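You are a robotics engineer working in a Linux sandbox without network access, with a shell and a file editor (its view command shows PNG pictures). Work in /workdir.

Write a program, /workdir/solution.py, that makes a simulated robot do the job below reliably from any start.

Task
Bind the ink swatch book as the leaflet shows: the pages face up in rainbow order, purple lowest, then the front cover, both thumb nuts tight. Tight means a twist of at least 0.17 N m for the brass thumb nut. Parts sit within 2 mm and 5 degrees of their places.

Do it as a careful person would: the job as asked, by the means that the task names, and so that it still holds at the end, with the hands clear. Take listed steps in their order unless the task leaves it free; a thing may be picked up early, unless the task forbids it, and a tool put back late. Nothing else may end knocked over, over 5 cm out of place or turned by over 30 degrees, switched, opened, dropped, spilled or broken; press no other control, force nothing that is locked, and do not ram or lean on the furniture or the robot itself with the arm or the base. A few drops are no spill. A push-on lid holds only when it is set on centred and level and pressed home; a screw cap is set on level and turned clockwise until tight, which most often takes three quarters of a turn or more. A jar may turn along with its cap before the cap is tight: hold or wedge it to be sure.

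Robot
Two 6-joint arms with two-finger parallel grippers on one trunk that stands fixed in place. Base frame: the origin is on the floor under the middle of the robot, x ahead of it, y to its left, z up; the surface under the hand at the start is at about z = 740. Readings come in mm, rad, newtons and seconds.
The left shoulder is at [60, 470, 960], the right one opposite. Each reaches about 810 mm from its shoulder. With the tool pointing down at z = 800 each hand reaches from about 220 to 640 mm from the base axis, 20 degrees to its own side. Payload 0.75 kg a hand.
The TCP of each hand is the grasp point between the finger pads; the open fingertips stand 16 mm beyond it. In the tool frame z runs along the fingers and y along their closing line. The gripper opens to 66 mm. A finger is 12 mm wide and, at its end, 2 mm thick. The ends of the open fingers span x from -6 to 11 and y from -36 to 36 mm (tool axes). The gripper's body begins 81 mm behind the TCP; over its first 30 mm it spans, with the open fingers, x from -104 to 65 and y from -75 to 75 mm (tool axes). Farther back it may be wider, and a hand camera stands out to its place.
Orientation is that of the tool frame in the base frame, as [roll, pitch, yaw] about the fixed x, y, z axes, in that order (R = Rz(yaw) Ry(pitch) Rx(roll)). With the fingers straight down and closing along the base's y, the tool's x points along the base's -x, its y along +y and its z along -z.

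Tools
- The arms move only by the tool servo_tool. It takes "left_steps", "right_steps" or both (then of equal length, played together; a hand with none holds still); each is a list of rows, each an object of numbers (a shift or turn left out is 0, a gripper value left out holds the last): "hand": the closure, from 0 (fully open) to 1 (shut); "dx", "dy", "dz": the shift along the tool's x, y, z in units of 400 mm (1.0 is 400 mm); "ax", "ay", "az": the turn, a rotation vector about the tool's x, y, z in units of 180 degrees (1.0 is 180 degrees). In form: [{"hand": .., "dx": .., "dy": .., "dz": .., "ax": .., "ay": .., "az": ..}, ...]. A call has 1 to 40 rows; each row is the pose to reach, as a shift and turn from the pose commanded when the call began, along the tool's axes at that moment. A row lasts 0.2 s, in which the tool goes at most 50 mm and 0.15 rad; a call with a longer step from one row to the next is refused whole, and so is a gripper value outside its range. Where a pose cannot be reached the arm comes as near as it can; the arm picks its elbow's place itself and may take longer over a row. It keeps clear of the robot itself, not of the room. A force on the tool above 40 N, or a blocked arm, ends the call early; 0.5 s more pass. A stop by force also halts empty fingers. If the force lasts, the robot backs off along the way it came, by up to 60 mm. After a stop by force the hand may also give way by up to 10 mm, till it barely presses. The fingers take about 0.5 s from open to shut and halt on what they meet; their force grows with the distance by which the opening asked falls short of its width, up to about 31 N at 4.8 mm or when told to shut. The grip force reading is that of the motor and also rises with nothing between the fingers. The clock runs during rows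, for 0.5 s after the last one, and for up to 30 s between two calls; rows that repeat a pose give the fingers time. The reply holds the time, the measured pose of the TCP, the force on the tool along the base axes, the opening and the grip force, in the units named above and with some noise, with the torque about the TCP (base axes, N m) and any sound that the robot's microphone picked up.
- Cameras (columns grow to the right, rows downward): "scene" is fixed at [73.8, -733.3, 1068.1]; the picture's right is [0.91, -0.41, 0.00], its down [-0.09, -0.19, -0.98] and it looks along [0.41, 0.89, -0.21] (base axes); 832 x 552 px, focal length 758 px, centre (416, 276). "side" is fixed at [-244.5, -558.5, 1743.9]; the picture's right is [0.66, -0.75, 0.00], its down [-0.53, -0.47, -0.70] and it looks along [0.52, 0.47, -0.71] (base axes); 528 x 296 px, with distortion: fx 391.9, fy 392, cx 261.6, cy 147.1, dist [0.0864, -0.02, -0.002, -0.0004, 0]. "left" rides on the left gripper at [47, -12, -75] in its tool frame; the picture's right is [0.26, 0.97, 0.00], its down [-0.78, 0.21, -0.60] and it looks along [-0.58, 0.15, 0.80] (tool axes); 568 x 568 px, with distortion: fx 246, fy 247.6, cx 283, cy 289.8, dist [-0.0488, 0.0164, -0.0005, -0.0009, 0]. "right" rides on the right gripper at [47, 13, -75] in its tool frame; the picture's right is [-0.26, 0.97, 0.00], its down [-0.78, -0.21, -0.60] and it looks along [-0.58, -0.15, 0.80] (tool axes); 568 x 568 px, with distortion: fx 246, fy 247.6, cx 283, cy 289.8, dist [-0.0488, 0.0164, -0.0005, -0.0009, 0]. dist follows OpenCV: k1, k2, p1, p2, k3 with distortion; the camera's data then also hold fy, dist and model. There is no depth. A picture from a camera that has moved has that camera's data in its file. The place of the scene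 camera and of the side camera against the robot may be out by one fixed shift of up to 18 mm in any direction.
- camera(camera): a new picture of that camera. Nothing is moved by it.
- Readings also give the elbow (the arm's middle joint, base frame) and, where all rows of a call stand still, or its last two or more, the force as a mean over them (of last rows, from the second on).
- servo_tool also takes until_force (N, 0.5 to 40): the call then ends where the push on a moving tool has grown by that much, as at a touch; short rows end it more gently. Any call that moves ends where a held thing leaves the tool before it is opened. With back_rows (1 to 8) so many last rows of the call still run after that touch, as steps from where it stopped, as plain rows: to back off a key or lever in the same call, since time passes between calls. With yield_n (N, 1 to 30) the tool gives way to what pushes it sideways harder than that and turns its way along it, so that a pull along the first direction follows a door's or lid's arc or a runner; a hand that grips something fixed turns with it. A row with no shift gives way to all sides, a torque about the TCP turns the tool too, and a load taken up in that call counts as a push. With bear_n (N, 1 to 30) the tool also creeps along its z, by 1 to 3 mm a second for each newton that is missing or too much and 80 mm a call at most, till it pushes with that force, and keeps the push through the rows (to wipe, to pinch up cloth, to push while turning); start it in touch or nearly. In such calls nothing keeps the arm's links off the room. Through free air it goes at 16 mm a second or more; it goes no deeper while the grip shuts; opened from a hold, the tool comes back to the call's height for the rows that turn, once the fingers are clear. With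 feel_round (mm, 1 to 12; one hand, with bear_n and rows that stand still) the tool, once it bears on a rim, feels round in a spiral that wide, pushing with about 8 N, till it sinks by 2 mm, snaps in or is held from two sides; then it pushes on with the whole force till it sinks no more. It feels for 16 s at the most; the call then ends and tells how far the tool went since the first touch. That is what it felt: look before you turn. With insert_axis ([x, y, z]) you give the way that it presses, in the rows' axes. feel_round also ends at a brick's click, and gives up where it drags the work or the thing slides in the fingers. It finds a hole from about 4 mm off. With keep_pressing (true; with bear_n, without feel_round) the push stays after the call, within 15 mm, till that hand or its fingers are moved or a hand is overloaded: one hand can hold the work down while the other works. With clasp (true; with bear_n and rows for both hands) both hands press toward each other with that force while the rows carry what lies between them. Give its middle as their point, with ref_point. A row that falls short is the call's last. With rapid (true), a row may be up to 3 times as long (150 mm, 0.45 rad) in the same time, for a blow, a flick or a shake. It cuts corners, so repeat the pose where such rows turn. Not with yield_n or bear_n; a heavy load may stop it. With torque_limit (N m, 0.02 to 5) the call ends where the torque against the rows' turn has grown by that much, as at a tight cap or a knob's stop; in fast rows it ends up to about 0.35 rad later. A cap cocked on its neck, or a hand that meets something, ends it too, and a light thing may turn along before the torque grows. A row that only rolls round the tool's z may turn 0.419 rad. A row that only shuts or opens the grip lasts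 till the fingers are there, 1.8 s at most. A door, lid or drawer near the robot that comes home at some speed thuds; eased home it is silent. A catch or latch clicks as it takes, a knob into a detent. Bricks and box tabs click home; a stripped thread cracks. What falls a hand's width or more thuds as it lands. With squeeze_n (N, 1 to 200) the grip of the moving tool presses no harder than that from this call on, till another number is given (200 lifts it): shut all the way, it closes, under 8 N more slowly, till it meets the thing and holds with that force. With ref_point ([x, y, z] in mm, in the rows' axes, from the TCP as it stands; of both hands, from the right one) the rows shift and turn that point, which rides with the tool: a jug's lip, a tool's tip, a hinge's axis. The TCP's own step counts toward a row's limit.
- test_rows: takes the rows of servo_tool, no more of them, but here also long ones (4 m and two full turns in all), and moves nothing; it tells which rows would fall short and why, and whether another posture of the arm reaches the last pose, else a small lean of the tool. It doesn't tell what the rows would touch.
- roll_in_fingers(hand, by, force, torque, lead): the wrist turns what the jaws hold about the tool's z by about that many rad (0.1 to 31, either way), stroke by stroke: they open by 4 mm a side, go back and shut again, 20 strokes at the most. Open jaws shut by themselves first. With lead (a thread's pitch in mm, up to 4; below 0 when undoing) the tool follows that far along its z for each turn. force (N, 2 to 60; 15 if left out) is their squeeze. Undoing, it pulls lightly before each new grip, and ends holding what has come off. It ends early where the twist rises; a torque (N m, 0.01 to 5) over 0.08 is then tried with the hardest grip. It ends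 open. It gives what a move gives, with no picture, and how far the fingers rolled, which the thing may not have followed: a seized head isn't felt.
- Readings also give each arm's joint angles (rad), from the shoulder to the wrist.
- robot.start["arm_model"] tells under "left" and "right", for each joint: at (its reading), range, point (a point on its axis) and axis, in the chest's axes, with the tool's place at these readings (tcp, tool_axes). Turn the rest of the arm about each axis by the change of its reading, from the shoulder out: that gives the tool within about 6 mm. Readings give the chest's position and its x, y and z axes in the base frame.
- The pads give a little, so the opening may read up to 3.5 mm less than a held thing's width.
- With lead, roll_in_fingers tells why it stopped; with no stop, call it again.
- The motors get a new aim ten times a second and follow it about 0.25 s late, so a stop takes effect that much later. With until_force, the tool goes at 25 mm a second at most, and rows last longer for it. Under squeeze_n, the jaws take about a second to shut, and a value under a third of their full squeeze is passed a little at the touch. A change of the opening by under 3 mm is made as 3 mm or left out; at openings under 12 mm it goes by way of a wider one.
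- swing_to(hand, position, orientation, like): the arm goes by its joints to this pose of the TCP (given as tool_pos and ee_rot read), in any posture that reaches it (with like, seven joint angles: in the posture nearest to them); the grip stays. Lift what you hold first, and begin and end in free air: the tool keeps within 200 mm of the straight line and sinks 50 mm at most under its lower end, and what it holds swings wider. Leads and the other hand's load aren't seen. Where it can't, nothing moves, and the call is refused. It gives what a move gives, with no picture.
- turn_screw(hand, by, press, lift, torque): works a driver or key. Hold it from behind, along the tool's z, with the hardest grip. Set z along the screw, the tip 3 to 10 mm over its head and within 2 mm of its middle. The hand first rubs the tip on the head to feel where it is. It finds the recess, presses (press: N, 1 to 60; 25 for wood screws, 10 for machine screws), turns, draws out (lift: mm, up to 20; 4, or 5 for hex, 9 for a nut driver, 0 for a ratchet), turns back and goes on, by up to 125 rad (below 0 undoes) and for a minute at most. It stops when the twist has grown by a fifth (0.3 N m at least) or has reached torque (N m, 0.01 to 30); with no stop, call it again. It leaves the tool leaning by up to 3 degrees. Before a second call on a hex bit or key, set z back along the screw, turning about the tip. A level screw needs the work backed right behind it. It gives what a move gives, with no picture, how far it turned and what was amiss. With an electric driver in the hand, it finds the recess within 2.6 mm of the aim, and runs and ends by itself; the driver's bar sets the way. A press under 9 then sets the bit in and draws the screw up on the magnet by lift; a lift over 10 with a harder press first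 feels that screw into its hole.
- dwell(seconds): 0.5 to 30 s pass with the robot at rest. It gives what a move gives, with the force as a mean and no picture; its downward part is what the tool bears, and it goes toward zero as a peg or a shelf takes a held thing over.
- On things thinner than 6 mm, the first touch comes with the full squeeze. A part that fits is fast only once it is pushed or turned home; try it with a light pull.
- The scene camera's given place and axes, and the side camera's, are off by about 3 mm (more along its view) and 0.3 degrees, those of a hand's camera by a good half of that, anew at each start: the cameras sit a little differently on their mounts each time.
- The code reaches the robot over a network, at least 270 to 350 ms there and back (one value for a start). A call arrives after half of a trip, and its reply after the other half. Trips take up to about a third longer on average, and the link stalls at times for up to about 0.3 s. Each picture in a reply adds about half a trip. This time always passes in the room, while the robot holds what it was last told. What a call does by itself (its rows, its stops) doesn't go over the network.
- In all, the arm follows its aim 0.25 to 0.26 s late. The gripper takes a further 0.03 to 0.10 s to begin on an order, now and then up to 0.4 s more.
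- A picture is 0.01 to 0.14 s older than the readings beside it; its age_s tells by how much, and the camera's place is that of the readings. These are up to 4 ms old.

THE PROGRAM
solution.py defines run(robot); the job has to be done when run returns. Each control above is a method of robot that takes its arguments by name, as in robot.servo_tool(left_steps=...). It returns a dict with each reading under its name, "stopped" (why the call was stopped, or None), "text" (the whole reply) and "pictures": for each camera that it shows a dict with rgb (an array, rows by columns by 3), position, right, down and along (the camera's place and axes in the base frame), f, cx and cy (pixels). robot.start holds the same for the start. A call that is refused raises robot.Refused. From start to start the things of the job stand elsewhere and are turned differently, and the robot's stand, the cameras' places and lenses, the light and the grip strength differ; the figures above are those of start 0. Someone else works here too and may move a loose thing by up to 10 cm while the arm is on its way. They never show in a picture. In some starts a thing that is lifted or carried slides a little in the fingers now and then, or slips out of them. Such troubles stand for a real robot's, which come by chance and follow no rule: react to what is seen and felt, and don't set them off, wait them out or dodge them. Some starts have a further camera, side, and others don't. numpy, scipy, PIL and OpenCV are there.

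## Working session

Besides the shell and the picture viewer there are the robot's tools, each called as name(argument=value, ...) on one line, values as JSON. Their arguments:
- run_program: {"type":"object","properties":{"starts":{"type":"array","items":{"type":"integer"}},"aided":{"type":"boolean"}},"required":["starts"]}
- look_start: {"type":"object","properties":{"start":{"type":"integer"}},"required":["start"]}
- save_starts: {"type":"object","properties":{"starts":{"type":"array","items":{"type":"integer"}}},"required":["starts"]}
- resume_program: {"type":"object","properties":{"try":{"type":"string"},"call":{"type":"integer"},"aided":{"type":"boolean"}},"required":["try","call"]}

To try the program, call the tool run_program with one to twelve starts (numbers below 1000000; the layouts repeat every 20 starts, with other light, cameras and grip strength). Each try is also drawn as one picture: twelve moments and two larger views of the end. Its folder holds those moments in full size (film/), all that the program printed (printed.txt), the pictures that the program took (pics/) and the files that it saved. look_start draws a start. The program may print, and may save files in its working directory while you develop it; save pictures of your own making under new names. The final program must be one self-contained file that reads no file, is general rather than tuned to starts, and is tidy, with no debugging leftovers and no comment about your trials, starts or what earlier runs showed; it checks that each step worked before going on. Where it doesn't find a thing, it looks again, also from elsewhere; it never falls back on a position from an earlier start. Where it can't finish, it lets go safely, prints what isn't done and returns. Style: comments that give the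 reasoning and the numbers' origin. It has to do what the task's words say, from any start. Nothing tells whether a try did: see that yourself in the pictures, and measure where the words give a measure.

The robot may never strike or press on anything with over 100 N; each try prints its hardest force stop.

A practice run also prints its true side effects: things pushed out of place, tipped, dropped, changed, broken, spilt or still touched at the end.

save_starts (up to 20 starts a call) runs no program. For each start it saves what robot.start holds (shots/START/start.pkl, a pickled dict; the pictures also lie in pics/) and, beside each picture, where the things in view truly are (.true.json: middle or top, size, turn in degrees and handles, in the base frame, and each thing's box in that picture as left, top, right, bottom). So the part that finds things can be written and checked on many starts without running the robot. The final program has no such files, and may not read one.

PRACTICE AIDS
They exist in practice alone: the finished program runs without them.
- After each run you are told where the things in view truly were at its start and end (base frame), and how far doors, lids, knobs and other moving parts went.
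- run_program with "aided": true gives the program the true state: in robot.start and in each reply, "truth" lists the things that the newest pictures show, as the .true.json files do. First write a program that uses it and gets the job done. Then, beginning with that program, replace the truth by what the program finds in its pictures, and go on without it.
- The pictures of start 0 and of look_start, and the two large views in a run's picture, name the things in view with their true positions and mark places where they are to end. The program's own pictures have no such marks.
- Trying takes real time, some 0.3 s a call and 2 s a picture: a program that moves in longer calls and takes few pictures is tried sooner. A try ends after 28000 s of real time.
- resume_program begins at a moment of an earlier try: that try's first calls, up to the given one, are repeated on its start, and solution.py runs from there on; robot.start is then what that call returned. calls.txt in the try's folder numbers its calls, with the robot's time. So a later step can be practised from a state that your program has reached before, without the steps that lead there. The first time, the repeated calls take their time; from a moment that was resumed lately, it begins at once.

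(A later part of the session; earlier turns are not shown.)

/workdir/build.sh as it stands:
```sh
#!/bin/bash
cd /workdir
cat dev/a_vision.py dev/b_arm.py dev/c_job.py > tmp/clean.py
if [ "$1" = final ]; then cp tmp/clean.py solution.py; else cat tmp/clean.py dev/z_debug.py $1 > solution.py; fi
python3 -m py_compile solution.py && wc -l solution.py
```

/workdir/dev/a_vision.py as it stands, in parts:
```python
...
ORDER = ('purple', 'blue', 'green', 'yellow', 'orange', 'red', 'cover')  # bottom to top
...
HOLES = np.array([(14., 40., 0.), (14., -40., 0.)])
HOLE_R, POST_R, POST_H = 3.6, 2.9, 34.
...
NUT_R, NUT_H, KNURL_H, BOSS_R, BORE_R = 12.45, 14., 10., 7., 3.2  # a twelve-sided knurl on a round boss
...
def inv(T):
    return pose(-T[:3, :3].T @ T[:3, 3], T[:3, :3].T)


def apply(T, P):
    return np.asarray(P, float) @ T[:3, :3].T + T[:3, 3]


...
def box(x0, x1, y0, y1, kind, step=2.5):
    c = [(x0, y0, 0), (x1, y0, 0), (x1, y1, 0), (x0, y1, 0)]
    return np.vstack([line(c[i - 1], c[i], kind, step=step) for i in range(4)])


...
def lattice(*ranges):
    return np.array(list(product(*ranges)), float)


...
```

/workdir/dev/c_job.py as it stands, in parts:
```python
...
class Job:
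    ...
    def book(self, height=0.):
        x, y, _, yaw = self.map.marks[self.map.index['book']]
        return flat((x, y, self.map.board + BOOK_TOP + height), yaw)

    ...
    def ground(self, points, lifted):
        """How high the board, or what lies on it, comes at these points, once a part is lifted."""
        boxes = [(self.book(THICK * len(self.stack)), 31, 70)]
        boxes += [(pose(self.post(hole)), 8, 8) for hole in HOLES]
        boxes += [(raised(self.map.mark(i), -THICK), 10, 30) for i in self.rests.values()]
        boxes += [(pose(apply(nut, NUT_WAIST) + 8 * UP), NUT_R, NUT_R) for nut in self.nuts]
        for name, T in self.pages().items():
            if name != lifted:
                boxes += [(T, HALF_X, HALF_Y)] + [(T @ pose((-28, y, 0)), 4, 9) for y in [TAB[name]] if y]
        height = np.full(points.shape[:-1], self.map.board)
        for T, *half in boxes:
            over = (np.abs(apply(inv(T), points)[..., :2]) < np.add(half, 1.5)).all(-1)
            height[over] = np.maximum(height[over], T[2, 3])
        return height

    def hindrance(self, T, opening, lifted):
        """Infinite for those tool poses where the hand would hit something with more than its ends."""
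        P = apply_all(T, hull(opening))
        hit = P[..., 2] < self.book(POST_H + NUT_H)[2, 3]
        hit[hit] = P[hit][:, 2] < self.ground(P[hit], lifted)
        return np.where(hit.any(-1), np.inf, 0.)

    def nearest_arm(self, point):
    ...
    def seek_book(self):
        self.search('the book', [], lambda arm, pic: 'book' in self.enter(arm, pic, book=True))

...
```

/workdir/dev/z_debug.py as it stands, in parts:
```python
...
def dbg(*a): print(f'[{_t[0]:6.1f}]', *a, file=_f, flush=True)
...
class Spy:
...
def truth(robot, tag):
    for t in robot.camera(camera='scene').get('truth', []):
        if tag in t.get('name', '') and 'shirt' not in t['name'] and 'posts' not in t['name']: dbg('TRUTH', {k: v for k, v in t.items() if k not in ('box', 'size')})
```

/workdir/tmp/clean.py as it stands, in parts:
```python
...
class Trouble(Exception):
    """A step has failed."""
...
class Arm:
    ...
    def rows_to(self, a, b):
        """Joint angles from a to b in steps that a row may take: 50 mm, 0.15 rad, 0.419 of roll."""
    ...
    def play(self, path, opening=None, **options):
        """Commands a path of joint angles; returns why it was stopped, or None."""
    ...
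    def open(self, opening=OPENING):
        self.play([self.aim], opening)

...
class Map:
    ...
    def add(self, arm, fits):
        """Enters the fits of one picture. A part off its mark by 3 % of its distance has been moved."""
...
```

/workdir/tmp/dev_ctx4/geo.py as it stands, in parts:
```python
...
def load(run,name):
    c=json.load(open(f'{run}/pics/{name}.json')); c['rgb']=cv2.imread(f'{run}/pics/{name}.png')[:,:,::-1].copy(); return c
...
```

```bash
cd /workdir && cat /tmp/bash_jobs.1000/4f71f65e19a4/stdout | cut -c1-150; for r in 014_start29:276.6 014_start31:401.9 011_start2:546.4 014_start47:596.7 011_start19:1367.3 011_start1:1058.1; do echo "== $r"; grep -B7 -A7 -F "${r#*:}] RECOVER" runs/${r%:*}/dbg.txt | grep -v "saw\|picture" | cut -c1-170; done
```

```text
[ 0.95 49.75  0.07  0.02 -0.06] [ 0.83 35.   -0.6  -0.86 -1.61] [ 0.03 11.28  0.33  0.3   0.51] 0.05197813385411313
[ 0.95 49.43  0.08  0.02 -0.08] [ 0.87 35.   -0.6  -0.86 -1.61] [ 0.03 10.92  0.33  0.3   0.51] 0.03464832556875128
start6 512 4s [-90. -39.  -7.] t0 0.95/64 | [-90.  41.  -7.] t0 0.92/51
start6 535 6s [-67.  36. -11.] t179 0.95/73 | [-85. -41.  -8.] t1 1.00/65
start6 583 3s [-67.  36.  -9.] t179 0.82/76 | [-85. -40.  -7.] t0 0.85/62
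start6 621 4s [-85. -41.  -6.] t0 0.76/62
start0 515 6s [-88. -40.  -6.] t1 0.98/64 | [-17. 101.  -6.] t1 0.91/56 | [-28.  30.  16.] t94 0.90/40
start0 538 10s [-87. -42.  -8.] t1 0.97/65
start0 560 2s [-87. -36.  -6.] t1 0.92/62
start0 600 2s [ 3. 85.  1.] t36 0.90/62
start0 611 3s [ 4. 81. -3.] t32 0.95/66
start0 660 7s [ 3. 82. -5.] t31 0.87/54
start0 671 2s [ 3. 83. -1.] t31 0.97/65
start0 687 6s [ 5. 82. -6.] t31 0.97/71
start3 1167 14s [-88. -40.  -5.] t0 0.82/61
start3 1190 9s [ -9. -44.  25.] t0 0.88/58
start3 1193 9s [ -9. -44.  24.] t1 0.92/53
start3 1199 0s [ -9. -45.  24.] t2 0.97/63
start3 1202 4s [ -9. -45.  23.] t1 0.94/64
start3 1205 13s [ -9. -44.  25.] t0 0.95/61
start3 1226 10s [-13. -51.  29.] t1 0.80/65
start3 1236 15s [ -9. -44.  25.] t0 0.84/57
start3 1239 13s [ -9. -44.  25.] t1 0.86/59 | [-26.  44. -19.] t95 0.87/31
start3 1248 9s [ -9. -44.  24.] t1 0.96/45
start3 1251 7s [ -9. -44.  25.] t0 0.80/56 | [-26.  11.   8.] t99 0.90/42
start3 1265 14s [ -8. -44.  24.] t1 0.94/63
start3 1287 6s [ -9. -44.  25.] t1 0.91/54
start3 1293 1s [ -9. -45.  25.] t1 0.98/63
start3 1296 6s [ -8. -44.  23.] t2 0.95/65
start3 1299 11s [ -9. -44.  25.] t0 0.97/62
start19 520 11s [-83. -40.  -5.] t90 0.90/49
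start19 527 3s [-84. -40.  -4.] t90 0.89/56
start19 531 9s [-83. -42.  -5.] t87 0.93/45
start19 562 12s [-83. -40.  -5.] t90 0.89/45 | [-24.  30. -17.] t97 0.90/31
start19 569 6s [-84. -40.  -4.] t90 0.89/53
start19 573 7s [-84. -40.  -3.] t87 0.96/45
start19 599 5s [-84. -39.  -5.] t91 0.95/59
start19 603 3s [-87. -38.  -5.] t88 1.00/42
start19 607 5s [-84. -40.  -4.] t90 0.95/57
start20 214 4s [-87. -41.  -7.] t0 0.98/63 | [-88.  39.  -6.] t0 0.96/46
start20 426 7s [-88. -40.  -4.] t0 0.90/61
start20 446 4s [-100.   55.   -6.] t0 0.97/64
start47 271 9s [-98. -27.  -7.] t0 0.95/63 | [-25.  10.  -0.] t96 0.89/46
start47 300 9s [-99. -25.  -6.] t0 0.95/63
== 014_start29:276.6
[ 262.6]   approach left [285.96 212.01 796.  ] x 1 miss [ 0.59  0.08  1.77  0.04 -0.16 -0.14] lag [-2.26 14.06  4.59 -2.08 -0.36 -1.66] #128 F [0.1, 0.1, 1.6] M [0.1, 0.
[ 270.7]   approach left [285.57 212.02 778.81] x 2 miss [ 0.62  0.15  0.79 -0.05 -0.19 -0.12] lag [-1.98 16.76  4.99 -2.15 -1.02 -0.7 ] #132 F [0.7, -2.1, 1.7] M [0.07, 
[ 272.1]   lower 5.8 went [ 0.07  0.24 -5.79 -0.03  0.05 -0.16] #133 F [-0.2, -0.7, 1.8] M [0.08, 0.08, -0.03] w 66.0 g 0.0
[ 274.5]   shut went [-0.73  0.56 -1.63  0.01  0.24  0.1 ] #134 F [0.5, -0.5, 6.5] M [0.09, 0.22, -0.02] w 47.5 g 9.9
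[ 276.6]    #135 servo_tool ['stopped in row 6 (left hand): the held thing left the tool; the commanded pose is now the measured one']
[ 276.6] RECOVER <run_path>.Trouble: the left arm stopped: stopped in row 6 (left hand): the held thing left the tool; the commanded pose is now the measured one
[ 280.9]   open went [ 0.04  0.48  0.13  0.16 -0.07 -0.05] #137 F [-1.6, 1.6, -0.3] M [-0.04, -0.03, 0.02] w 65.8 g 0.0
[ 280.9] BIND yellow False book [374.11  36.82 764.45] yaw 0.1 tilt [0. 0.]
[ 286.0]   plan left [  1. -12.   0.   0.] relay False
== 014_start31:401.9
[ 392.2]   approach left [334.45 191.79 775.73] x 2 miss [ 0.47  0.11  0.25  0.09 -0.13  0.12] lag [-1.28  9.05  5.18  5.86 -5.29 -7.04] #200 F [0.3, -1.0, -0.1] M [0.04,
[ 393.7]   lower 5.2 went [ 0.17  0.04 -5.27  0.01 -0.01  0.02] #201 F [0.2, -0.6, 1.5] M [0.03, 0.02, 0.01] w 43.9 g 0.0
[ 395.2]   shut went [ 0.11 -0.09 -0.3  -0.08 -0.08  0.  ] #202 F [-0.4, 0.2, 9.3] M [0.11, 0.1, -0.04] w 23.8 g 33.8
[ 398.6]   held [333.66 194.06 811.23] yaw 134.5 tilt [0.53 0.35] slip [ 0.85 -0.11  0.98  0.12 -0.66  0.  ]
[ 401.9]    #206 servo_tool ['stopped in row 7 (left hand): the held thing left the tool; the commanded pose is now the measured one']
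[ 401.9] RECOVER <run_path>.Trouble: the left arm stopped: stopped in row 7 (left hand): the held thing left the tool; the commanded pose is now the measured one
[ 406.2]   open went [ 0.   0.  -0.1  0.  -0.   0. ] #208 F [0.5, -0.3, -0.2] M [0.03, 0.05, 0.04] w 66.0 g 0.1
[ 406.2] CHECKPOINT 208
[ 406.2] FASTEN [14. 40.  0.] [433.88 275.4  799.79]
[ 410.9]   approach left [436.36 274.11 848.79] x 1 miss [-0.36 -2.77  0.33 -0.71  0.04 -0.25] lag [-2.11  9.81  5.15 -7.69 -0.91  3.93] #210 F [0.5, -0.7, 0.4] M [0.07, 
[ 412.3]   nut_on False
== 011_start2:546.4
[ 535.8]   approach left [428.87 323.18 781.85] x 2 miss [ 0.62  0.26  1.15  0.05 -0.13  0.33] lag [-4.68 15.    7.75 -3.04 -5.1   1.2 ] #235 F [-0.1, -0.5, 1.5] M [0.03,
[ 537.2]   lower 5.1 went [-0.63  0.2  -4.81 -0.05  0.01  0.07] #236 F [0.3, -0.2, 0.8] M [0.06, 0.1, -0.03] w 66.1 g 0.1
[ 539.7]   shut went [ 0.08  0.7  -1.31 -0.1   0.02 -0.3 ] #237 F [1.7, 0.1, 7.3] M [0.13, 0.2, -0.03] w 47.3 g 10.1
[ 543.1]   held [430.26 328.74 812.53] yaw -0.2 tilt [-0.   -0.35] slip [ 0.2  -1.16  1.1  -0.01 -0.62 -0.21]
[ 546.4]    #241 servo_tool ['stopped in row 8 (left hand): the held thing left the tool; the commanded pose is now the measured one']
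[ 546.4] RECOVER <run_path>.Trouble: the left arm stopped: stopped in row 8 (left hand): the held thing left the tool; the commanded pose is now the measured one
[ 550.7]   approach left [428.79 324.35 797.75] x 1 miss [-0.39  2.7  -0.5   0.28  0.25  0.11] lag [-0.19 14.18  6.83  1.18 -9.24  0.77] #243 F [-0.1, 0.1, 1.6] M [0.04, 
[ 568.7]   approach left [428.79 324.35 783.38] x 5 miss [ 0.66 -1.03 -0.63 -0.05 -0.01 -0.02] lag [-1.3  13.76  4.07  2.62 -7.28 -0.87] #248 F [0.5, -0.6, 1.3] M [0.04, 
[ 571.5]   lower 3.4 went [ 0.85 -0.22 -0.54 -0.22 -0.4  -0.02] #250 F [-4.4, 1.6, 17.2] M [0.15, 0.18, 0.0] w 0.0 g 21.5
[ 572.6]    #251 servo_tool ['stops so far: 1, the hardest at 40 N', 'stopped in row 1 (left hand): the force on the tool passed its limit at 40 N (the readings are from 
[ 572.6]   open went [-0.17 -0.31 -4.29  0.2   0.09 -0.31] #251 F [3.1, -0.9, 1.8] M [-0.03, -0.19, -0.06] w 45.2 g 1.4
[ 573.9]    #252 servo_tool ['stops so far: 1, the hardest at 40 N']
[ 573.9]   open went [ 0.2   0.32  0.7  -0.01 -0.01  0.29] #252 F [2.1, 0.0, -1.3] M [0.01, -0.06, -0.05] w 66.1 g 0.0
== 014_start47:596.7
[ 583.5]   lower 5.4 went [-0.08  0.11 -5.11 -0.    0.   -0.  ] #278 F [1.5, -1.1, 2.0] M [0.05, 0.09, 0.01] w 45.8 g 0.0
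[ 585.4]   shut went [ 0.31  0.61 -1.29  0.16 -0.01 -0.28] #279 F [1.2, -2.3, 6.7] M [0.01, 0.07, 0.02] w 22.1 g 33.2
[ 588.8]   held [418.98  60.96 806.81] yaw 130.8 tilt [2.11 0.97] slip [-0.62  0.14  1.91 -0.33 -1.18 -0.  ]
[ 595.4]   approach left [533.77 124.01 833.82] x 1 miss [ 0.02 -0.07 -0.68 -0.13  0.15 -0.16] lag [-0.42  6.46 13.33 -4.9  -6.99 -1.06] #284 F [1.6, -0.5, 0.2] M [0.06, 
[ 596.7] RECOVER <run_path>.Trouble: the nut part cannot be made out in the fingers
[ 604.9]   approach left [420.49  56.49 791.79] x 1 miss [ 0.21  0.99  1.1   0.3  -0.18 -0.09] lag [-0.68  7.53 12.86 -2.29 -8.33 -1.74] #289 F [0.4, -0.8, 1.4] M [0.06, 
[ 607.4]   approach left [420.49  56.49 776.79] x 1 miss [-0.53  0.32 -0.14  0.06 -0.16 -0.12] lag [-1.08  8.32 11.11 -1.36 -7.04 -1.92] #290 F [0.9, -1.6, 1.2] M [0.05, 
[ 608.8]   lower 4.9 went [-0.67  1.01 -5.19  0.17  0.15 -0.  ] #291 F [-0.8, -0.4, 5.4] M [0.1, 0.11, -0.01] w 22.1 g 32.9
[ 610.9]   open went [ 0.4   0.3   0.21  0.07 -0.09 -0.05] #292 F [0.9, -1.5, 0.1] M [0.06, 0.06, -0.02] w 65.9 g 0.0
[ 611.9]   open went [-0.1 -0.  -0.1  0.  -0.  -0. ] #293 F [0.7, -2.2, 0.6] M [0.09, 0.07, -0.01] w 65.9 g 0.0
[ 611.9] CHECKPOINT 293
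[ 611.9] FASTEN [14. 40.  0.] [532.29 124.88 801.61]
== 011_start19:1367.3
[1340.7]   approach right [488.9   -3.93 837.16] x 1 miss [0.48 2.68 1.57 0.35 0.07 0.53] lag [ -3.75 -11.75  30.42   4.53 -18.83  -3.08] #497 F [-0.7, -1.3, 0.7] M [-0.0
[1342.1]   held [487.03  -3.69 832.78] yaw -131.9 tilt [-0.04  0.55] slip [ 0.23 -0.06  0.27 -0.12 -0.56  0.  ]
[1362.4]   approach right [489.    -4.12 826.54] x 5 miss [ 1.21 -1.77 -0.36  0.26  0.11  0.05] lag [ -1.24 -11.5   26.72   4.45 -11.06  -1.3 ] #504 F [-0.4, 0.6, 0.3] M 
[1366.0]   lower 9.1 went [ 2.78  2.67 -3.38  0.86 -1.08 -0.02] #506 F [-0.5, 0.7, 8.1] M [0.01, 0.06, -0.01] w 24.3 g 9.9
[1367.3] RECOVER <run_path>.Trouble: the nut part cannot be made out in the fingers
[1373.9]   approach right [404.78  12.25 795.78] x 1 miss [ 0.13 -0.85  2.65 -0.16 -0.33 -0.15] lag [ -1.94  -7.86  24.27   9.14 -11.74  -5.43] #510 F [0.3, 0.1, 0.3] M [
[1380.3]    #512 servo_tool ['stopped in row 8 (right hand): the held thing left the tool; the commanded pose is now the measured one']
[1381.8]   open went [-0.89 -0.09 -0.41  0.07  0.09 -0.08] #513 F [1.7, 2.2, -0.2] M [-0.06, 0.04, -0.04] w 65.9 g 0.0
[1381.8] CHECKPOINT 513
[1381.8] FASTEN [ 14. -40.   0.] [486.65  -6.17 804.29]
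[1386.5]   nut_on False
== 011_start1:1058.1
[1040.9]   approach left [442.04  97.87 833.6 ] x 1 miss [-2.14 -0.66 -1.11 -0.16  0.38  0.13] lag [ -1.54  15.01   1.47   3.35   0.33 -15.77] #428 F [-0.9, 0.5, 1.5] M [
[1042.2]   held [439.01  98.45 829.39] yaw 135.8 tilt [0.08 1.01] slip [ 0.29  0.01  0.51  0.27 -0.59 -0.  ]
[1054.5]   approach left [442.1   97.96 822.75] x 3 miss [ 0.29 -0.23  0.67 -0.28 -0.01  0.06] lag [ 0.37 13.66  4.63  1.31 -3.53 -9.85] #433 F [0.9, -0.8, 0.8] M [0.06, 
[1056.8]   lower 10.2 went [ 1.37 -0.38 -8.67 -0.22 -0.18  0.  ] #434 F [-1.0, 0.3, 4.7] M [-0.06, -0.03, -0.01] w 22.8 g 10.0
[1058.1] RECOVER <run_path>.Trouble: the nut part cannot be made out in the fingers
[1064.5]   approach left [340.39  97.26 790.63] x 1 miss [ 0.94  0.07  1.1   0.01 -0.71 -0.24] lag [ -0.9   16.02   2.31   7.67   0.15 -12.89] #438 F [0.5, -0.7, 1.5] M [
[1067.2]   approach left [340.39  97.26 774.63] x 1 miss [ 0.74  0.14  0.42 -0.05  0.01  0.11] lag [ -0.03  16.15   2.91   7.26  -0.33 -12.76] #439 F [0.1, -0.4, 0.4] M [
[1068.7]   lower 4.4 went [-0.03  0.29 -3.42 -0.04  0.07 -0.03] #440 F [-0.6, 1.4, 6.6] M [0.09, 0.03, -0.03] w 22.8 g 9.8
[1070.0]   open went [-0.58  0.61 -2.02  0.14  0.12 -0.12] #441 F [0.1, 0.3, 4.3] M [0.18, -0.05, 0.0] w 65.6 g 0.1
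[1071.0]   open went [-0.  -0.  -0.1 -0.   0.  -0. ] #442 F [-1.1, 0.7, 7.6] M [0.2, -0.13, 0.01] w 65.6 g 0.1
[1071.0] CHECKPOINT 442
[1071.0] FASTEN [ 14. -40.   0.] [441.43  98.73 803.36]
```

```bash
cd /workdir && python3 - <<'EOF'
def sub(s,a,b):
    assert s.count(a)==1,(s.count(a),a); return s.replace(a,b)
p='dev/c_job.py'; s=open(p).read()
s=sub(s,"""        height = np.full(points.shape[:-1], self.map.board)
        for T, *half in boxes:
            over = (np.abs(apply(inv(T), points)[..., :2]) < np.add(half, 1.5)).all(-1)
            height[over] = np.maximum(height[over], T[2, 3])
        return height
""","""        relief = np.full((800, 800), self.map.board)  # in millimetre cells round the book
        origin = self.book()[:2, 3] - 400.5
        for T, x, y in sorted(boxes, key=lambda box: box[0][2, 3]):
            outline = apply(T, lattice((-x - 1, x + 1), (-y - 1, y + 1), [0]))[[0, 1, 3, 2], :2]
            cv2.fillConvexPoly(relief, np.int32(outline - origin), T[2, 3])
        cell = np.clip(np.int32(points[..., :2] - origin), 0, 799)
        return relief[cell[..., 1], cell[..., 0]]
""")
s=sub(s,"""        hit = P[..., 2] < self.book(POST_H + NUT_H)[2, 3]
        hit[hit] = P[hit][:, 2] < self.ground(P[hit], lifted)
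        return np.where(hit.any(-1), np.inf, 0.)
""","""        return np.where((P[..., 2] < self.ground(P, lifted)).any(-1), np.inf, 0.)
""")
open(p,'w').write(s)
EOF
python3 tmp/t_plan.py 0 > tmp/plan_new.txt; diff tmp/plan_old.txt tmp/plan_new.txt | cut -c1-200
cat > dev/x5.py <<'EOF'
# experiment: every part is dropped once on its way; no screwing
import random
_travel = Job.travel; _done = set(); _drop = [None]
_get = Spy.__getattr__
def _get2(s, name):
    f = _get(s, name)
    def call(**k):
        if name == 'servo_tool' and _drop[0] is not None:
            rows = k.get('left_steps') or k.get('right_steps')
            for r in rows[_drop[0]:]: r['hand'] = 0.
            _drop[0] = None
        return f(**k)
    return call
Spy.__getattr__ = _get2
def travel(self, arm, T):
    if self.load and (self.load[1], len(self.fastened)) not in _done:
        _done.add((self.load[1], len(self.fastened)))
        _move = arm.move
        def move(path):
            del arm.move
            rows = [q for a, b in zip([arm.aim, *path], path) for q in arm.rows_to(a, b)]
            k = random.randint(min(6, len(rows) - 4), len(rows) - 4)
            dbg('DROP', self.load[1], k, len(rows)); _drop[0] = k
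            arm.play(rows[:k + 3]); arm.play([arm.aim], 0.)
            raise Trouble('dropped on purpose')
        arm.move = move
    _travel(self, arm, T)
Job.travel = travel
_recover = Job.recover
def recover(self):
    n = self.load and self.load[1]; _recover(self)
    if n: truth(self.arms[0].robot, n)
Job.recover = recover
def screw(self, arm, hole):
    self.fastened.append(hole); raise StopIteration
Job.screw = screw
def _run(robot):
    random.seed(int(sum(robot.start['left_tool_pos']) * 10) + 1)
    job = Job(robot); job.seek_book()
    for step, what in [(job.bind, name) for name in ORDER] + [(job.fasten, hole) for hole in HOLES]:
        troubles = 0
        for k in range(12):
            try:
                if step(what): print('Done', what); break
            except StopIteration: print('Done', what); break
            except Trouble as t:
                print('  trouble', t); job.recover(); troubles += 1 + 2 * ('nowhere' in str(t))
                if troubles > 3: print('FAILED', what); return
        else: print('FAILED', what); return
EOF
./build.sh dev/x5.py
```

```text
2c2
<     t 1.1
---
>     t 0.7
5c5
<     t 1.9
---
>     t 1.3
7c7
<     t 1.7
---
>     t 1.0
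10c10
<     t 1.9
---
>     t 1.2
12c12
<     t 1.1
---
>     t 0.6
14c14
<     purple  r[-1, -4, 9, 0] sp30/16 -> [  -4. -179.] 20 | l[1, 32, 36, 0] sp12/82
---
>     purple  r[-1, -4, 9, 0] sp30/16 -> [  -4. -179.] 20 | l[1, 40, 33, 0] sp12/81
17c17
<     t 19.5
---
>     t 14.4
19c19
<     t 1.1
---
>     t 0.6
23c23
<     t 8.8
---
>     t 6.6
26c26
<     t 3.6
---
>     t 2.6
1552 solution.py
```

run_program(starts=[101,104,107,109,111,113,118,119], aided=true)

```text
start 101: the program ran to its end; ended at 721 s after 354 calls; force stops 0; side effects: sb board is still touched; picture: runs/019_start101/film.png
truly, at the start (base frame, mm): purple swatch page middle [416.0, -55.0, 761.0], turned -90.0 degrees; blue swatch page middle [504.0, 325.0, 761.0], turned -90.0 degrees; green swatch page middle [328.0, -55.0, 761.0], turned -90.0 degrees; yellow swatch page middle [328.0, 325.0, 761.0], turned -90.0 degrees; orange swatch page middle [504.0, -55.0, 761.0], turned -90.0 degrees; red swatch page middle [416.0, 325.0, 761.0], turned -90.0 degrees; front cover middle [512.0, 135.0, 761.0], turned -90.0 degrees; brass thumb nut middle [332.0, 175.0, 757.0], turned -90.0 degrees; brass thumb nut middle [332.0, 95.0, 757.0], turned -90.0 degrees; back cover with posts middle [420.0, 135.0, 780.0], turned -90.0 degrees; swatch book board middle [420.0, 135.0, 753.0], turned -90.0 degrees; leaf-stamped t-shirt middle [448.0, -306.0, 770.0], its own corners (two of the hem, then the upper outer ends) [[467.0, -258.0, 742.0], [462.0, -323.0, 741.0], [465.0, -390.0, 741.0], [409.0, -244.0, 741.0]], the middle of its top edge [437.0, -359.0, 767.0], 21% lying open; leaflet middle [676.0, 138.0, 873.0], turned -92.0 degrees
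truly, at the end (base frame, mm): purple swatch page middle [416.0, 136.0, 767.0], turned -90.0 degrees; blue swatch page middle [416.0, 135.0, 770.0], turned -89.0 degrees; green swatch page middle [416.0, 135.0, 773.0], turned -89.0 degrees; yellow swatch page middle [417.0, 135.0, 776.0], turned -90.0 degrees; orange swatch page middle [460.0, -44.0, 757.0], turned -90.0 degrees; red swatch page middle [415.0, 326.0, 761.0], turned -90.0 degrees; front cover middle [512.0, 136.0, 761.0], turned -90.0 degrees; brass thumb nut middle [332.0, 175.0, 757.0], turned -90.0 degrees; brass thumb nut middle [332.0, 95.0, 757.0], turned -90.0 degrees; leaf-stamped t-shirt middle [448.0, -306.0, 770.0], its own corners (two of the hem, then the upper outer ends) [[467.0, -258.0, 742.0], [462.0, -323.0, 741.0], [465.0, -390.0, 741.0], [409.0, -244.0, 741.0]], the middle of its top edge [437.0, -359.0, 767.0], 21% lying open; back cover with posts middle [420.0, 135.0, 780.0], turned -90.0 degrees; swatch book board middle [420.0, 135.0, 753.0], turned -90.0 degrees; leaflet middle [676.0, 138.0, 873.0], turned -92.0 degrees
  trouble dropped on purpose
Done purple
  trouble dropped on purpose
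Done blue
  trouble dropped on purpose
Done green
  trouble dropped on purpose
Done yellow
  trouble dropped on purpose
  trouble the right hand has met something
  trouble the right hand has met something
  trouble the right hand has met something
FAILED orange

start 104: the program ran to its end; ended at 83 s after 39 calls; force stops 0; side effects: none; picture: runs/019_start104/film.png
truly, at the start (base frame, mm): purple swatch page middle [466.0, -5.0, 761.0], turned -90.0 degrees; blue swatch page middle [554.0, 375.0, 761.0], turned -90.0 degrees; green swatch page middle [378.0, -5.0, 761.0], turned -90.0 degrees; yellow swatch page middle [378.0, 375.0, 761.0], turned -90.0 degrees; orange swatch page middle [554.0, -5.0, 761.0], turned -90.0 degrees; red swatch page middle [466.0, 375.0, 761.0], turned -90.0 degrees; front cover middle [562.0, 185.0, 761.0], turned -90.0 degrees; brass thumb nut middle [382.0, 225.0, 757.0], turned -90.0 degrees; brass thumb nut middle [382.0, 145.0, 757.0], turned -90.0 degrees; leaf-stamped t-shirt middle [498.0, -256.0, 770.0], its own corners (two of the hem, then the upper outer ends) [[517.0, -208.0, 742.0], [512.0, -273.0, 741.0], [515.0, -340.0, 741.0], [459.0, -194.0, 741.0]], the middle of its top edge [487.0, -309.0, 767.0], 21% lying open; back cover with posts middle [470.0, 185.0, 780.0], turned -90.0 degrees; swatch book board middle [470.0, 185.0, 753.0], turned -90.0 degrees
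truly, at the end (base frame, mm): purple swatch page middle [479.0, 48.0, 760.0], turned -90.0 degrees; blue swatch page middle [554.0, 375.0, 761.0], turned -90.0 degrees; green swatch page middle [378.0, -5.0, 761.0], turned -90.0 degrees; yellow swatch page middle [378.0, 375.0, 761.0], turned -90.0 degrees; orange swatch page middle [554.0, -5.0, 761.0], turned -90.0 degrees; red swatch page middle [466.0, 375.0, 761.0], turned -90.0 degrees; front cover middle [562.0, 185.0, 761.0], turned -90.0 degrees; brass thumb nut middle [382.0, 225.0, 757.0], turned -90.0 degrees; brass thumb nut middle [382.0, 145.0, 757.0], turned -90.0 degrees; back cover with posts middle [470.0, 185.0, 780.0], turned -90.0 degrees; swatch book board middle [470.0, 185.0, 753.0], turned -90.0 degrees; leaf-stamped t-shirt middle [498.0, -256.0, 770.0], its own corners (two of the hem, then the upper outer ends) [[517.0, -208.0, 742.0], [512.0, -273.0, 741.0], [515.0, -340.0, 741.0], [459.0, -194.0, 741.0]], the middle of its top edge [487.0, -309.0, 767.0], 21% lying open; leaflet middle [736.0, 108.0, 873.0], turned -96.0 degrees
  trouble dropped on purpose
  trouble the purple page is out of reach
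  trouble the purple page is out of reach
  trouble the purple page is out of reach
FAILED purple

start 107: the program ran to its end; ended at 1351 s after 641 calls; force stops 0; side effects: none; picture: runs/019_start107/film.png
truly, at the start (base frame, mm): purple swatch page middle [516.0, -105.0, 761.0], turned -90.0 degrees; blue swatch page middle [604.0, 275.0, 761.0], turned -90.0 degrees; green swatch page middle [428.0, -105.0, 761.0], turned -90.0 degrees; yellow swatch page middle [428.0, 275.0, 761.0], turned -90.0 degrees; orange swatch page middle [604.0, -105.0, 761.0], turned -90.0 degrees; red swatch page middle [516.0, 275.0, 761.0], turned -90.0 degrees; front cover middle [612.0, 85.0, 761.0], turned -90.0 degrees; brass thumb nut middle [412.0, 139.0, 757.0], turned 38.0 degrees; brass thumb nut middle [421.0, 57.0, 757.0], turned 71.0 degrees; back cover with posts middle [520.0, 85.0, 780.0], turned -90.0 degrees; swatch book board middle [520.0, 85.0, 753.0], turned -90.0 degrees; leaf-stamped t-shirt middle [548.0, -356.0, 770.0], its own corners (two of the hem, then the upper outer ends) [[567.0, -308.0, 742.0], [562.0, -373.0, 741.0], [565.0, -440.0, 741.0], [509.0, -294.0, 741.0]], the middle of its top edge [537.0, -409.0, 767.0], 21% lying open
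truly, at the end (base frame, mm): purple swatch page middle [515.0, 85.0, 767.0], turned -90.0 degrees; blue swatch page middle [515.0, 85.0, 770.0], turned -90.0 degrees; green swatch page middle [516.0, 85.0, 773.0], turned -90.0 degrees; yellow swatch page middle [516.0, 85.0, 776.0], turned -90.0 degrees; orange swatch page middle [516.0, 85.0, 779.0], turned -90.0 degrees; red swatch page middle [516.0, 85.0, 782.0], turned -90.0 degrees; front cover middle [519.0, 85.0, 785.0], turned -90.0 degrees; brass thumb nut middle [534.0, 45.0, 800.0], turned 38.0 degrees; brass thumb nut middle [534.0, 125.0, 800.0], turned 58.0 degrees; back cover with posts middle [519.0, 85.0, 780.0], turned -90.0 degrees; swatch book board middle [519.0, 85.0, 753.0], turned -90.0 degrees; leaflet middle [795.0, 36.0, 873.0], turned -85.0 degrees; leaf-stamped t-shirt middle [548.0, -356.0, 770.0], its own corners (two of the hem, then the upper outer ends) [[567.0, -308.0, 742.0], [562.0, -373.0, 741.0], [565.0, -440.0, 741.0], [509.0, -294.0, 741.0]], the middle of its top edge [537.0, -409.0, 767.0], 21% lying open; folded yellow t-shirt middle [500.0, -665.0, 771.0], turned -89.0 degrees; folded yellow t-shirt middle [510.0, -661.0, 750.0], turned -91.0 degrees
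  trouble dropped on purpose
Done purple
  trouble dropped on purpose
Done blue
  trouble dropped on purpose
Done green
  trouble dropped on purpose
Done yellow
  trouble dropped on purpose
Done orange
  trouble dropped on purpose
Done red
  trouble dropped on purpose
Done cover
  trouble dropped on purpose
Done [14. 40.  0.]
  trouble dropped on purpose
Done [ 14. -40.   0.]

start 109: the program ran to its end; ended at 1453 s after 675 calls; force stops 0; side effects: none; picture: runs/019_start109/film.png
truly, at the start (base frame, mm): purple swatch page middle [366.0, -155.0, 761.0], turned -90.0 degrees; blue swatch page middle [454.0, 225.0, 761.0], turned -90.0 degrees; green swatch page middle [278.0, -155.0, 761.0], turned -90.0 degrees; yellow swatch page middle [278.0, 225.0, 761.0], turned -90.0 degrees; orange swatch page middle [454.0, -155.0, 761.0], turned -90.0 degrees; red swatch page middle [366.0, 225.0, 761.0], turned -90.0 degrees; front cover middle [462.0, 35.0, 761.0], turned -90.0 degrees; brass thumb nut middle [282.0, 75.0, 757.0], turned -90.0 degrees; brass thumb nut middle [282.0, -5.0, 757.0], turned -90.0 degrees; back cover with posts middle [370.0, 35.0, 780.0], turned -90.0 degrees; swatch book board middle [370.0, 35.0, 753.0], turned -90.0 degrees; leaf-stamped t-shirt middle [398.0, -406.0, 770.0], its own corners (two of the hem, then the upper outer ends) [[417.0, -358.0, 742.0], [412.0, -423.0, 741.0], [415.0, -490.0, 741.0], [359.0, -344.0, 741.0]], the middle of its top edge [387.0, -459.0, 767.0], 21% lying open; leaflet middle [651.0, 78.0, 873.0], turned -94.0 degrees
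truly, at the end (base frame, mm): purple swatch page middle [365.0, 34.0, 767.0], turned -90.0 degrees; blue swatch page middle [365.0, 35.0, 770.0], turned -90.0 degrees; green swatch page middle [366.0, 35.0, 773.0], turned -90.0 degrees; yellow swatch page middle [365.0, 35.0, 776.0], turned -90.0 degrees; orange swatch page middle [365.0, 34.0, 779.0], turned -90.0 degrees; red swatch page middle [366.0, 35.0, 782.0], turned -90.0 degrees; front cover middle [370.0, 35.0, 785.0], turned -90.0 degrees; brass thumb nut middle [384.0, 75.0, 800.0], turned -80.0 degrees; brass thumb nut middle [384.0, -5.0, 800.0], turned -104.0 degrees; back cover with posts middle [369.0, 35.0, 780.0], turned -90.0 degrees; swatch book board middle [370.0, 35.0, 753.0], turned -90.0 degrees; leaflet middle [651.0, 78.0, 873.0], turned -94.0 degrees; leaf-stamped t-shirt middle [398.0, -406.0, 770.0], its own corners (two of the hem, then the upper outer ends) [[417.0, -358.0, 742.0], [412.0, -423.0, 741.0], [415.0, -490.0, 741.0], [359.0, -344.0, 741.0]], the middle of its top edge [387.0, -459.0, 767.0], 21% lying open
  trouble dropped on purpose
Done purple
  trouble dropped on purpose
Done blue
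  trouble dropped on purpose
Done green
  trouble dropped on purpose
Done yellow
  trouble dropped on purpose
Done orange
  trouble dropped on purpose
Done red
  trouble dropped on purpose
Done cover
  trouble dropped on purpose
Done [14. 40.  0.]
  trouble dropped on purpose
  trouble the nut no longer lies as it did
Done [ 14. -40.   0.]

start 111: the program ran to its end; ended at 808 s after 428 calls; force stops 0; side effects: none; picture: runs/019_start111/film.png
truly, at the start (base frame, mm): purple swatch page middle [416.0, 45.0, 761.0], turned -90.0 degrees; blue swatch page middle [504.0, 425.0, 761.0], turned -90.0 degrees; green swatch page middle [328.0, 45.0, 761.0], turned -90.0 degrees; yellow swatch page middle [328.0, 425.0, 761.0], turned -90.0 degrees; orange swatch page middle [504.0, 45.0, 761.0], turned -90.0 degrees; red swatch page middle [416.0, 425.0, 761.0], turned -90.0 degrees; front cover middle [512.0, 235.0, 761.0], turned -90.0 degrees; brass thumb nut middle [316.0, 288.0, 757.0], turned 69.0 degrees; brass thumb nut middle [332.0, 195.0, 757.0], turned -90.0 degrees; leaf-stamped t-shirt middle [448.0, -206.0, 770.0], its own corners (two of the hem, then the upper outer ends) [[467.0, -158.0, 742.0], [462.0, -223.0, 741.0], [465.0, -290.0, 741.0], [409.0, -144.0, 741.0]], the middle of its top edge [437.0, -259.0, 767.0], 21% lying open; back cover with posts middle [420.0, 235.0, 780.0], turned -90.0 degrees; swatch book board middle [420.0, 235.0, 753.0], turned -90.0 degrees; leaflet middle [679.0, 131.0, 873.0], turned -92.0 degrees
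truly, at the end (base frame, mm): purple swatch page middle [417.0, 236.0, 767.0], turned -90.0 degrees; blue swatch page middle [417.0, 236.0, 770.0], turned -90.0 degrees; green swatch page middle [416.0, 236.0, 773.0], turned -90.0 degrees; yellow swatch page middle [417.0, 235.0, 776.0], turned -90.0 degrees; orange swatch page middle [417.0, 235.0, 779.0], turned -90.0 degrees; red swatch page middle [417.0, 236.0, 782.0], turned -90.0 degrees; front cover middle [489.0, 239.0, 759.0], turned -90.0 degrees; brass thumb nut middle [316.0, 288.0, 757.0], turned 69.0 degrees; brass thumb nut middle [332.0, 195.0, 757.0], turned -90.0 degrees; back cover with posts middle [420.0, 235.0, 780.0], turned -90.0 degrees; swatch book board middle [420.0, 235.0, 753.0], turned -90.0 degrees; folded yellow t-shirt middle [400.0, -515.0, 771.0], turned -89.0 degrees; folded yellow t-shirt middle [410.0, -511.0, 750.0], turned -91.0 degrees; leaflet middle [679.0, 131.0, 873.0], turned -92.0 degrees; leaf-stamped t-shirt middle [448.0, -206.0, 770.0], its own corners (two of the hem, then the upper outer ends) [[467.0, -158.0, 742.0], [462.0, -223.0, 741.0], [465.0, -290.0, 741.0], [409.0, -144.0, 741.0]], the middle of its top edge [437.0, -259.0, 767.0], 21% lying open
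  trouble dropped on purpose
Done purple
  trouble dropped on purpose
Done blue
  trouble dropped on purpose
Done green
  trouble dropped on purpose
Done yellow
  trouble dropped on purpose
Done orange
  trouble dropped on purpose
  trouble the left arm stopped: stopped in row 6 (left hand): the held thing left the tool; the commanded pose is now the measured one
Done red
  trouble dropped on purpose
  trouble the cover page is out of reach
  trouble the cover page is out of reach
  trouble the cover page is out of reach
FAILED cover

start 113: the program ran to its end; ended at 348 s after 181 calls; force stops 0; side effects: none; picture: runs/019_start113/film.png
truly, at the start (base frame, mm): purple swatch page middle [416.0, -55.0, 761.0], turned -90.0 degrees; blue swatch page middle [504.0, 325.0, 761.0], turned -90.0 degrees; green swatch page middle [328.0, -55.0, 761.0], turned -90.0 degrees; yellow swatch page middle [328.0, 325.0, 761.0], turned -90.0 degrees; orange swatch page middle [504.0, -55.0, 761.0], turned -90.0 degrees; red swatch page middle [416.0, 325.0, 761.0], turned -90.0 degrees; front cover middle [512.0, 135.0, 761.0], turned -90.0 degrees; brass thumb nut middle [332.0, 175.0, 757.0], turned -90.0 degrees; brass thumb nut middle [332.0, 95.0, 757.0], turned -90.0 degrees; back cover with posts middle [420.0, 135.0, 780.0], turned -90.0 degrees; swatch book board middle [420.0, 135.0, 753.0], turned -90.0 degrees; leaf-stamped t-shirt middle [448.0, -306.0, 770.0], its own corners (two of the hem, then the upper outer ends) [[467.0, -258.0, 742.0], [462.0, -323.0, 741.0], [465.0, -390.0, 741.0], [409.0, -244.0, 741.0]], the middle of its top edge [437.0, -359.0, 767.0], 21% lying open; leaflet middle [694.0, 146.0, 873.0], turned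 -84.0 degrees
truly, at the end (base frame, mm): purple swatch page middle [410.0, 139.0, 782.0], turned -88.0 degrees; blue swatch page middle [504.0, 325.0, 761.0], turned -90.0 degrees; green swatch page middle [328.0, -55.0, 761.0], turned -90.0 degrees; yellow swatch page middle [328.0, 325.0, 761.0], turned -90.0 degrees; orange swatch page middle [504.0, -55.0, 761.0], turned -90.0 degrees; red swatch page middle [416.0, 325.0, 761.0], turned -90.0 degrees; front cover middle [512.0, 135.0, 761.0], turned -90.0 degrees; brass thumb nut middle [332.0, 175.0, 757.0], turned -90.0 degrees; brass thumb nut middle [332.0, 95.0, 757.0], turned -90.0 degrees; back cover with posts middle [420.0, 135.0, 780.0], turned -90.0 degrees; swatch book board middle [420.0, 135.0, 753.0], turned -90.0 degrees; leaf-stamped t-shirt middle [448.0, -306.0, 770.0], its own corners (two of the hem, then the upper outer ends) [[467.0, -258.0, 742.0], [462.0, -323.0, 741.0], [465.0, -390.0, 741.0], [409.0, -244.0, 741.0]], the middle of its top edge [437.0, -359.0, 767.0], 21% lying open; folded yellow t-shirt middle [400.0, -615.0, 771.0], turned -89.0 degrees; folded yellow t-shirt middle [410.0, -610.0, 750.0], turned -91.0 degrees; leaflet middle [694.0, 146.0, 873.0], turned -84.0 degrees
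  trouble dropped on purpose
  trouble the left arm stopped: stopped in row 3 (left hand): the held thing left the tool; the commanded pose is now the measured one
Could not lay the part back: the left arm stopped: stopped in row 5 (left hand): the held thing left the tool; the commanded pose is now the measured one
  trouble the book is nowhere to be seen
FAILED purple

start 118: the program ran to its end; ended at 1451 s after 657 calls; force stops 2, the hardest at 45 N; side effects: sb board is still touched; picture: runs/019_start118/film.png
truly, at the start (base frame, mm): purple swatch page middle [516.0, -55.0, 761.0], turned -90.0 degrees; blue swatch page middle [604.0, 325.0, 761.0], turned -90.0 degrees; green swatch page middle [428.0, -55.0, 761.0], turned -90.0 degrees; yellow swatch page middle [428.0, 325.0, 761.0], turned -90.0 degrees; orange swatch page middle [604.0, -55.0, 761.0], turned -90.0 degrees; red swatch page middle [516.0, 325.0, 761.0], turned -90.0 degrees; front cover middle [612.0, 135.0, 761.0], turned -90.0 degrees; brass thumb nut middle [432.0, 175.0, 757.0], turned -90.0 degrees; brass thumb nut middle [440.0, 82.0, 757.0], turned -56.0 degrees; leaf-stamped t-shirt middle [548.0, -306.0, 770.0], its own corners (two of the hem, then the upper outer ends) [[567.0, -258.0, 742.0], [562.0, -323.0, 741.0], [565.0, -390.0, 741.0], [509.0, -244.0, 741.0]], the middle of its top edge [537.0, -359.0, 767.0], 21% lying open; back cover with posts middle [520.0, 135.0, 780.0], turned -90.0 degrees; swatch book board middle [520.0, 135.0, 753.0], turned -90.0 degrees
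truly, at the end (base frame, mm): purple swatch page middle [533.0, 138.0, 767.0], turned -90.0 degrees; blue swatch page middle [534.0, 139.0, 770.0], turned -90.0 degrees; green swatch page middle [533.0, 138.0, 773.0], turned -90.0 degrees; yellow swatch page middle [534.0, 138.0, 776.0], turned -90.0 degrees; orange swatch page middle [534.0, 138.0, 779.0], turned -90.0 degrees; red swatch page middle [534.0, 138.0, 782.0], turned -90.0 degrees; front cover middle [537.0, 138.0, 785.0], turned -90.0 degrees; brass thumb nut middle [552.0, 178.0, 800.0], turned -84.0 degrees; brass thumb nut middle [458.0, 155.0, 757.0], turned -145.0 degrees; back cover with posts middle [538.0, 138.0, 780.0], turned -90.0 degrees; swatch book board middle [539.0, 137.0, 753.0], turned -90.0 degrees; leaf-stamped t-shirt middle [548.0, -306.0, 770.0], its own corners (two of the hem, then the upper outer ends) [[567.0, -258.0, 742.0], [562.0, -323.0, 741.0], [565.0, -390.0, 741.0], [509.0, -244.0, 741.0]], the middle of its top edge [537.0, -359.0, 767.0], 21% lying open; folded yellow t-shirt middle [500.0, -615.0, 771.0], turned -89.0 degrees; folded yellow t-shirt middle [510.0, -611.0, 750.0], turned -91.0 degrees
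  trouble dropped on purpose
Done purple
  trouble dropped on purpose
Done blue
  trouble dropped on purpose
Done green
  trouble dropped on purpose
Done yellow
  trouble dropped on purpose
Done orange
  trouble dropped on purpose
Done red
  trouble dropped on purpose
Done cover
  trouble dropped on purpose
Done [14. 40.  0.]
  trouble dropped on purpose
  trouble the left arm stays 133.0 mm off its aim
  trouble the left arm stopped: stopped in row 3 (left hand): the force on the tool passed its limit at 45 N (the readings are from after the stop); the commanded pose is now the measured one
  trouble the left arm stopped: stopped in row 4 (left hand): the force on the tool passed its limit at 45 N (the readings are from after the stop); the commanded pose is now the measured one
FAILED [ 14. -40.   0.]

start 119: the program ran to its end; ended at 569 s after 244 calls; force stops 0; side effects: none; picture: runs/019_start119/film.png
truly, at the start (base frame, mm): purple swatch page middle [466.0, -155.0, 761.0], turned -90.0 degrees; blue swatch page middle [554.0, 225.0, 761.0], turned -90.0 degrees; green swatch page middle [378.0, -155.0, 761.0], turned -90.0 degrees; yellow swatch page middle [378.0, 225.0, 761.0], turned -90.0 degrees; orange swatch page middle [554.0, -155.0, 761.0], turned -90.0 degrees; red swatch page middle [466.0, 225.0, 761.0], turned -90.0 degrees; front cover middle [562.0, 35.0, 761.0], turned -90.0 degrees; brass thumb nut middle [382.0, 75.0, 757.0], turned -90.0 degrees; brass thumb nut middle [400.0, 10.0, 757.0], turned 146.0 degrees; leaf-stamped t-shirt middle [498.0, -406.0, 770.0], its own corners (two of the hem, then the upper outer ends) [[517.0, -358.0, 742.0], [512.0, -423.0, 741.0], [515.0, -490.0, 741.0],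 [459.0, -344.0, 741.0]], the middle of its top edge [487.0, -459.0, 767.0], 21% lying open; back cover with posts middle [470.0, 35.0, 780.0], turned -90.0 degrees; swatch book board middle [470.0, 35.0, 753.0], turned -90.0 degrees
truly, at the end (base frame, mm): purple swatch page middle [466.0, 35.0, 767.0], turned -90.0 degrees; blue swatch page middle [467.0, 35.0, 770.0], turned -90.0 degrees; green swatch page middle [449.0, -30.0, 773.0], turned -81.0 degrees; yellow swatch page middle [378.0, 225.0, 761.0], turned -90.0 degrees; orange swatch page middle [554.0, -155.0, 761.0], turned -90.0 degrees; red swatch page middle [466.0, 225.0, 761.0], turned -90.0 degrees; front cover middle [562.0, 36.0, 761.0], turned -90.0 degrees; brass thumb nut middle [382.0, 75.0, 757.0], turned -90.0 degrees; brass thumb nut middle [400.0, 10.0, 757.0], turned 146.0 degrees; back cover with posts middle [471.0, 35.0, 780.0], turned -90.0 degrees; swatch book board middle [470.0, 35.0, 753.0], turned -90.0 degrees; leaf-stamped t-shirt middle [498.0, -406.0, 770.0], its own corners (two of the hem, then the upper outer ends) [[517.0, -358.0, 742.0], [512.0, -423.0, 741.0], [515.0, -490.0, 741.0], [459.0, -344.0, 741.0]], the middle of its top edge [487.0, -459.0, 767.0], 21% lying open; leaflet middle [763.0, 50.0, 873.0], turned -89.0 degrees; folded yellow t-shirt middle [450.0, -715.0, 771.0], turned -89.0 degrees; folded yellow t-shirt middle [460.0, -711.0, 750.0], turned -91.0 degrees
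  trouble dropped on purpose
Done purple
  trouble dropped on purpose
Done blue
  trouble dropped on purpose
  trouble the grip on the green part reads 0.0 mm
  trouble the grip on the green part reads 0.6 mm
  trouble the grip on the green part reads 0.6 mm
FAILED green
```

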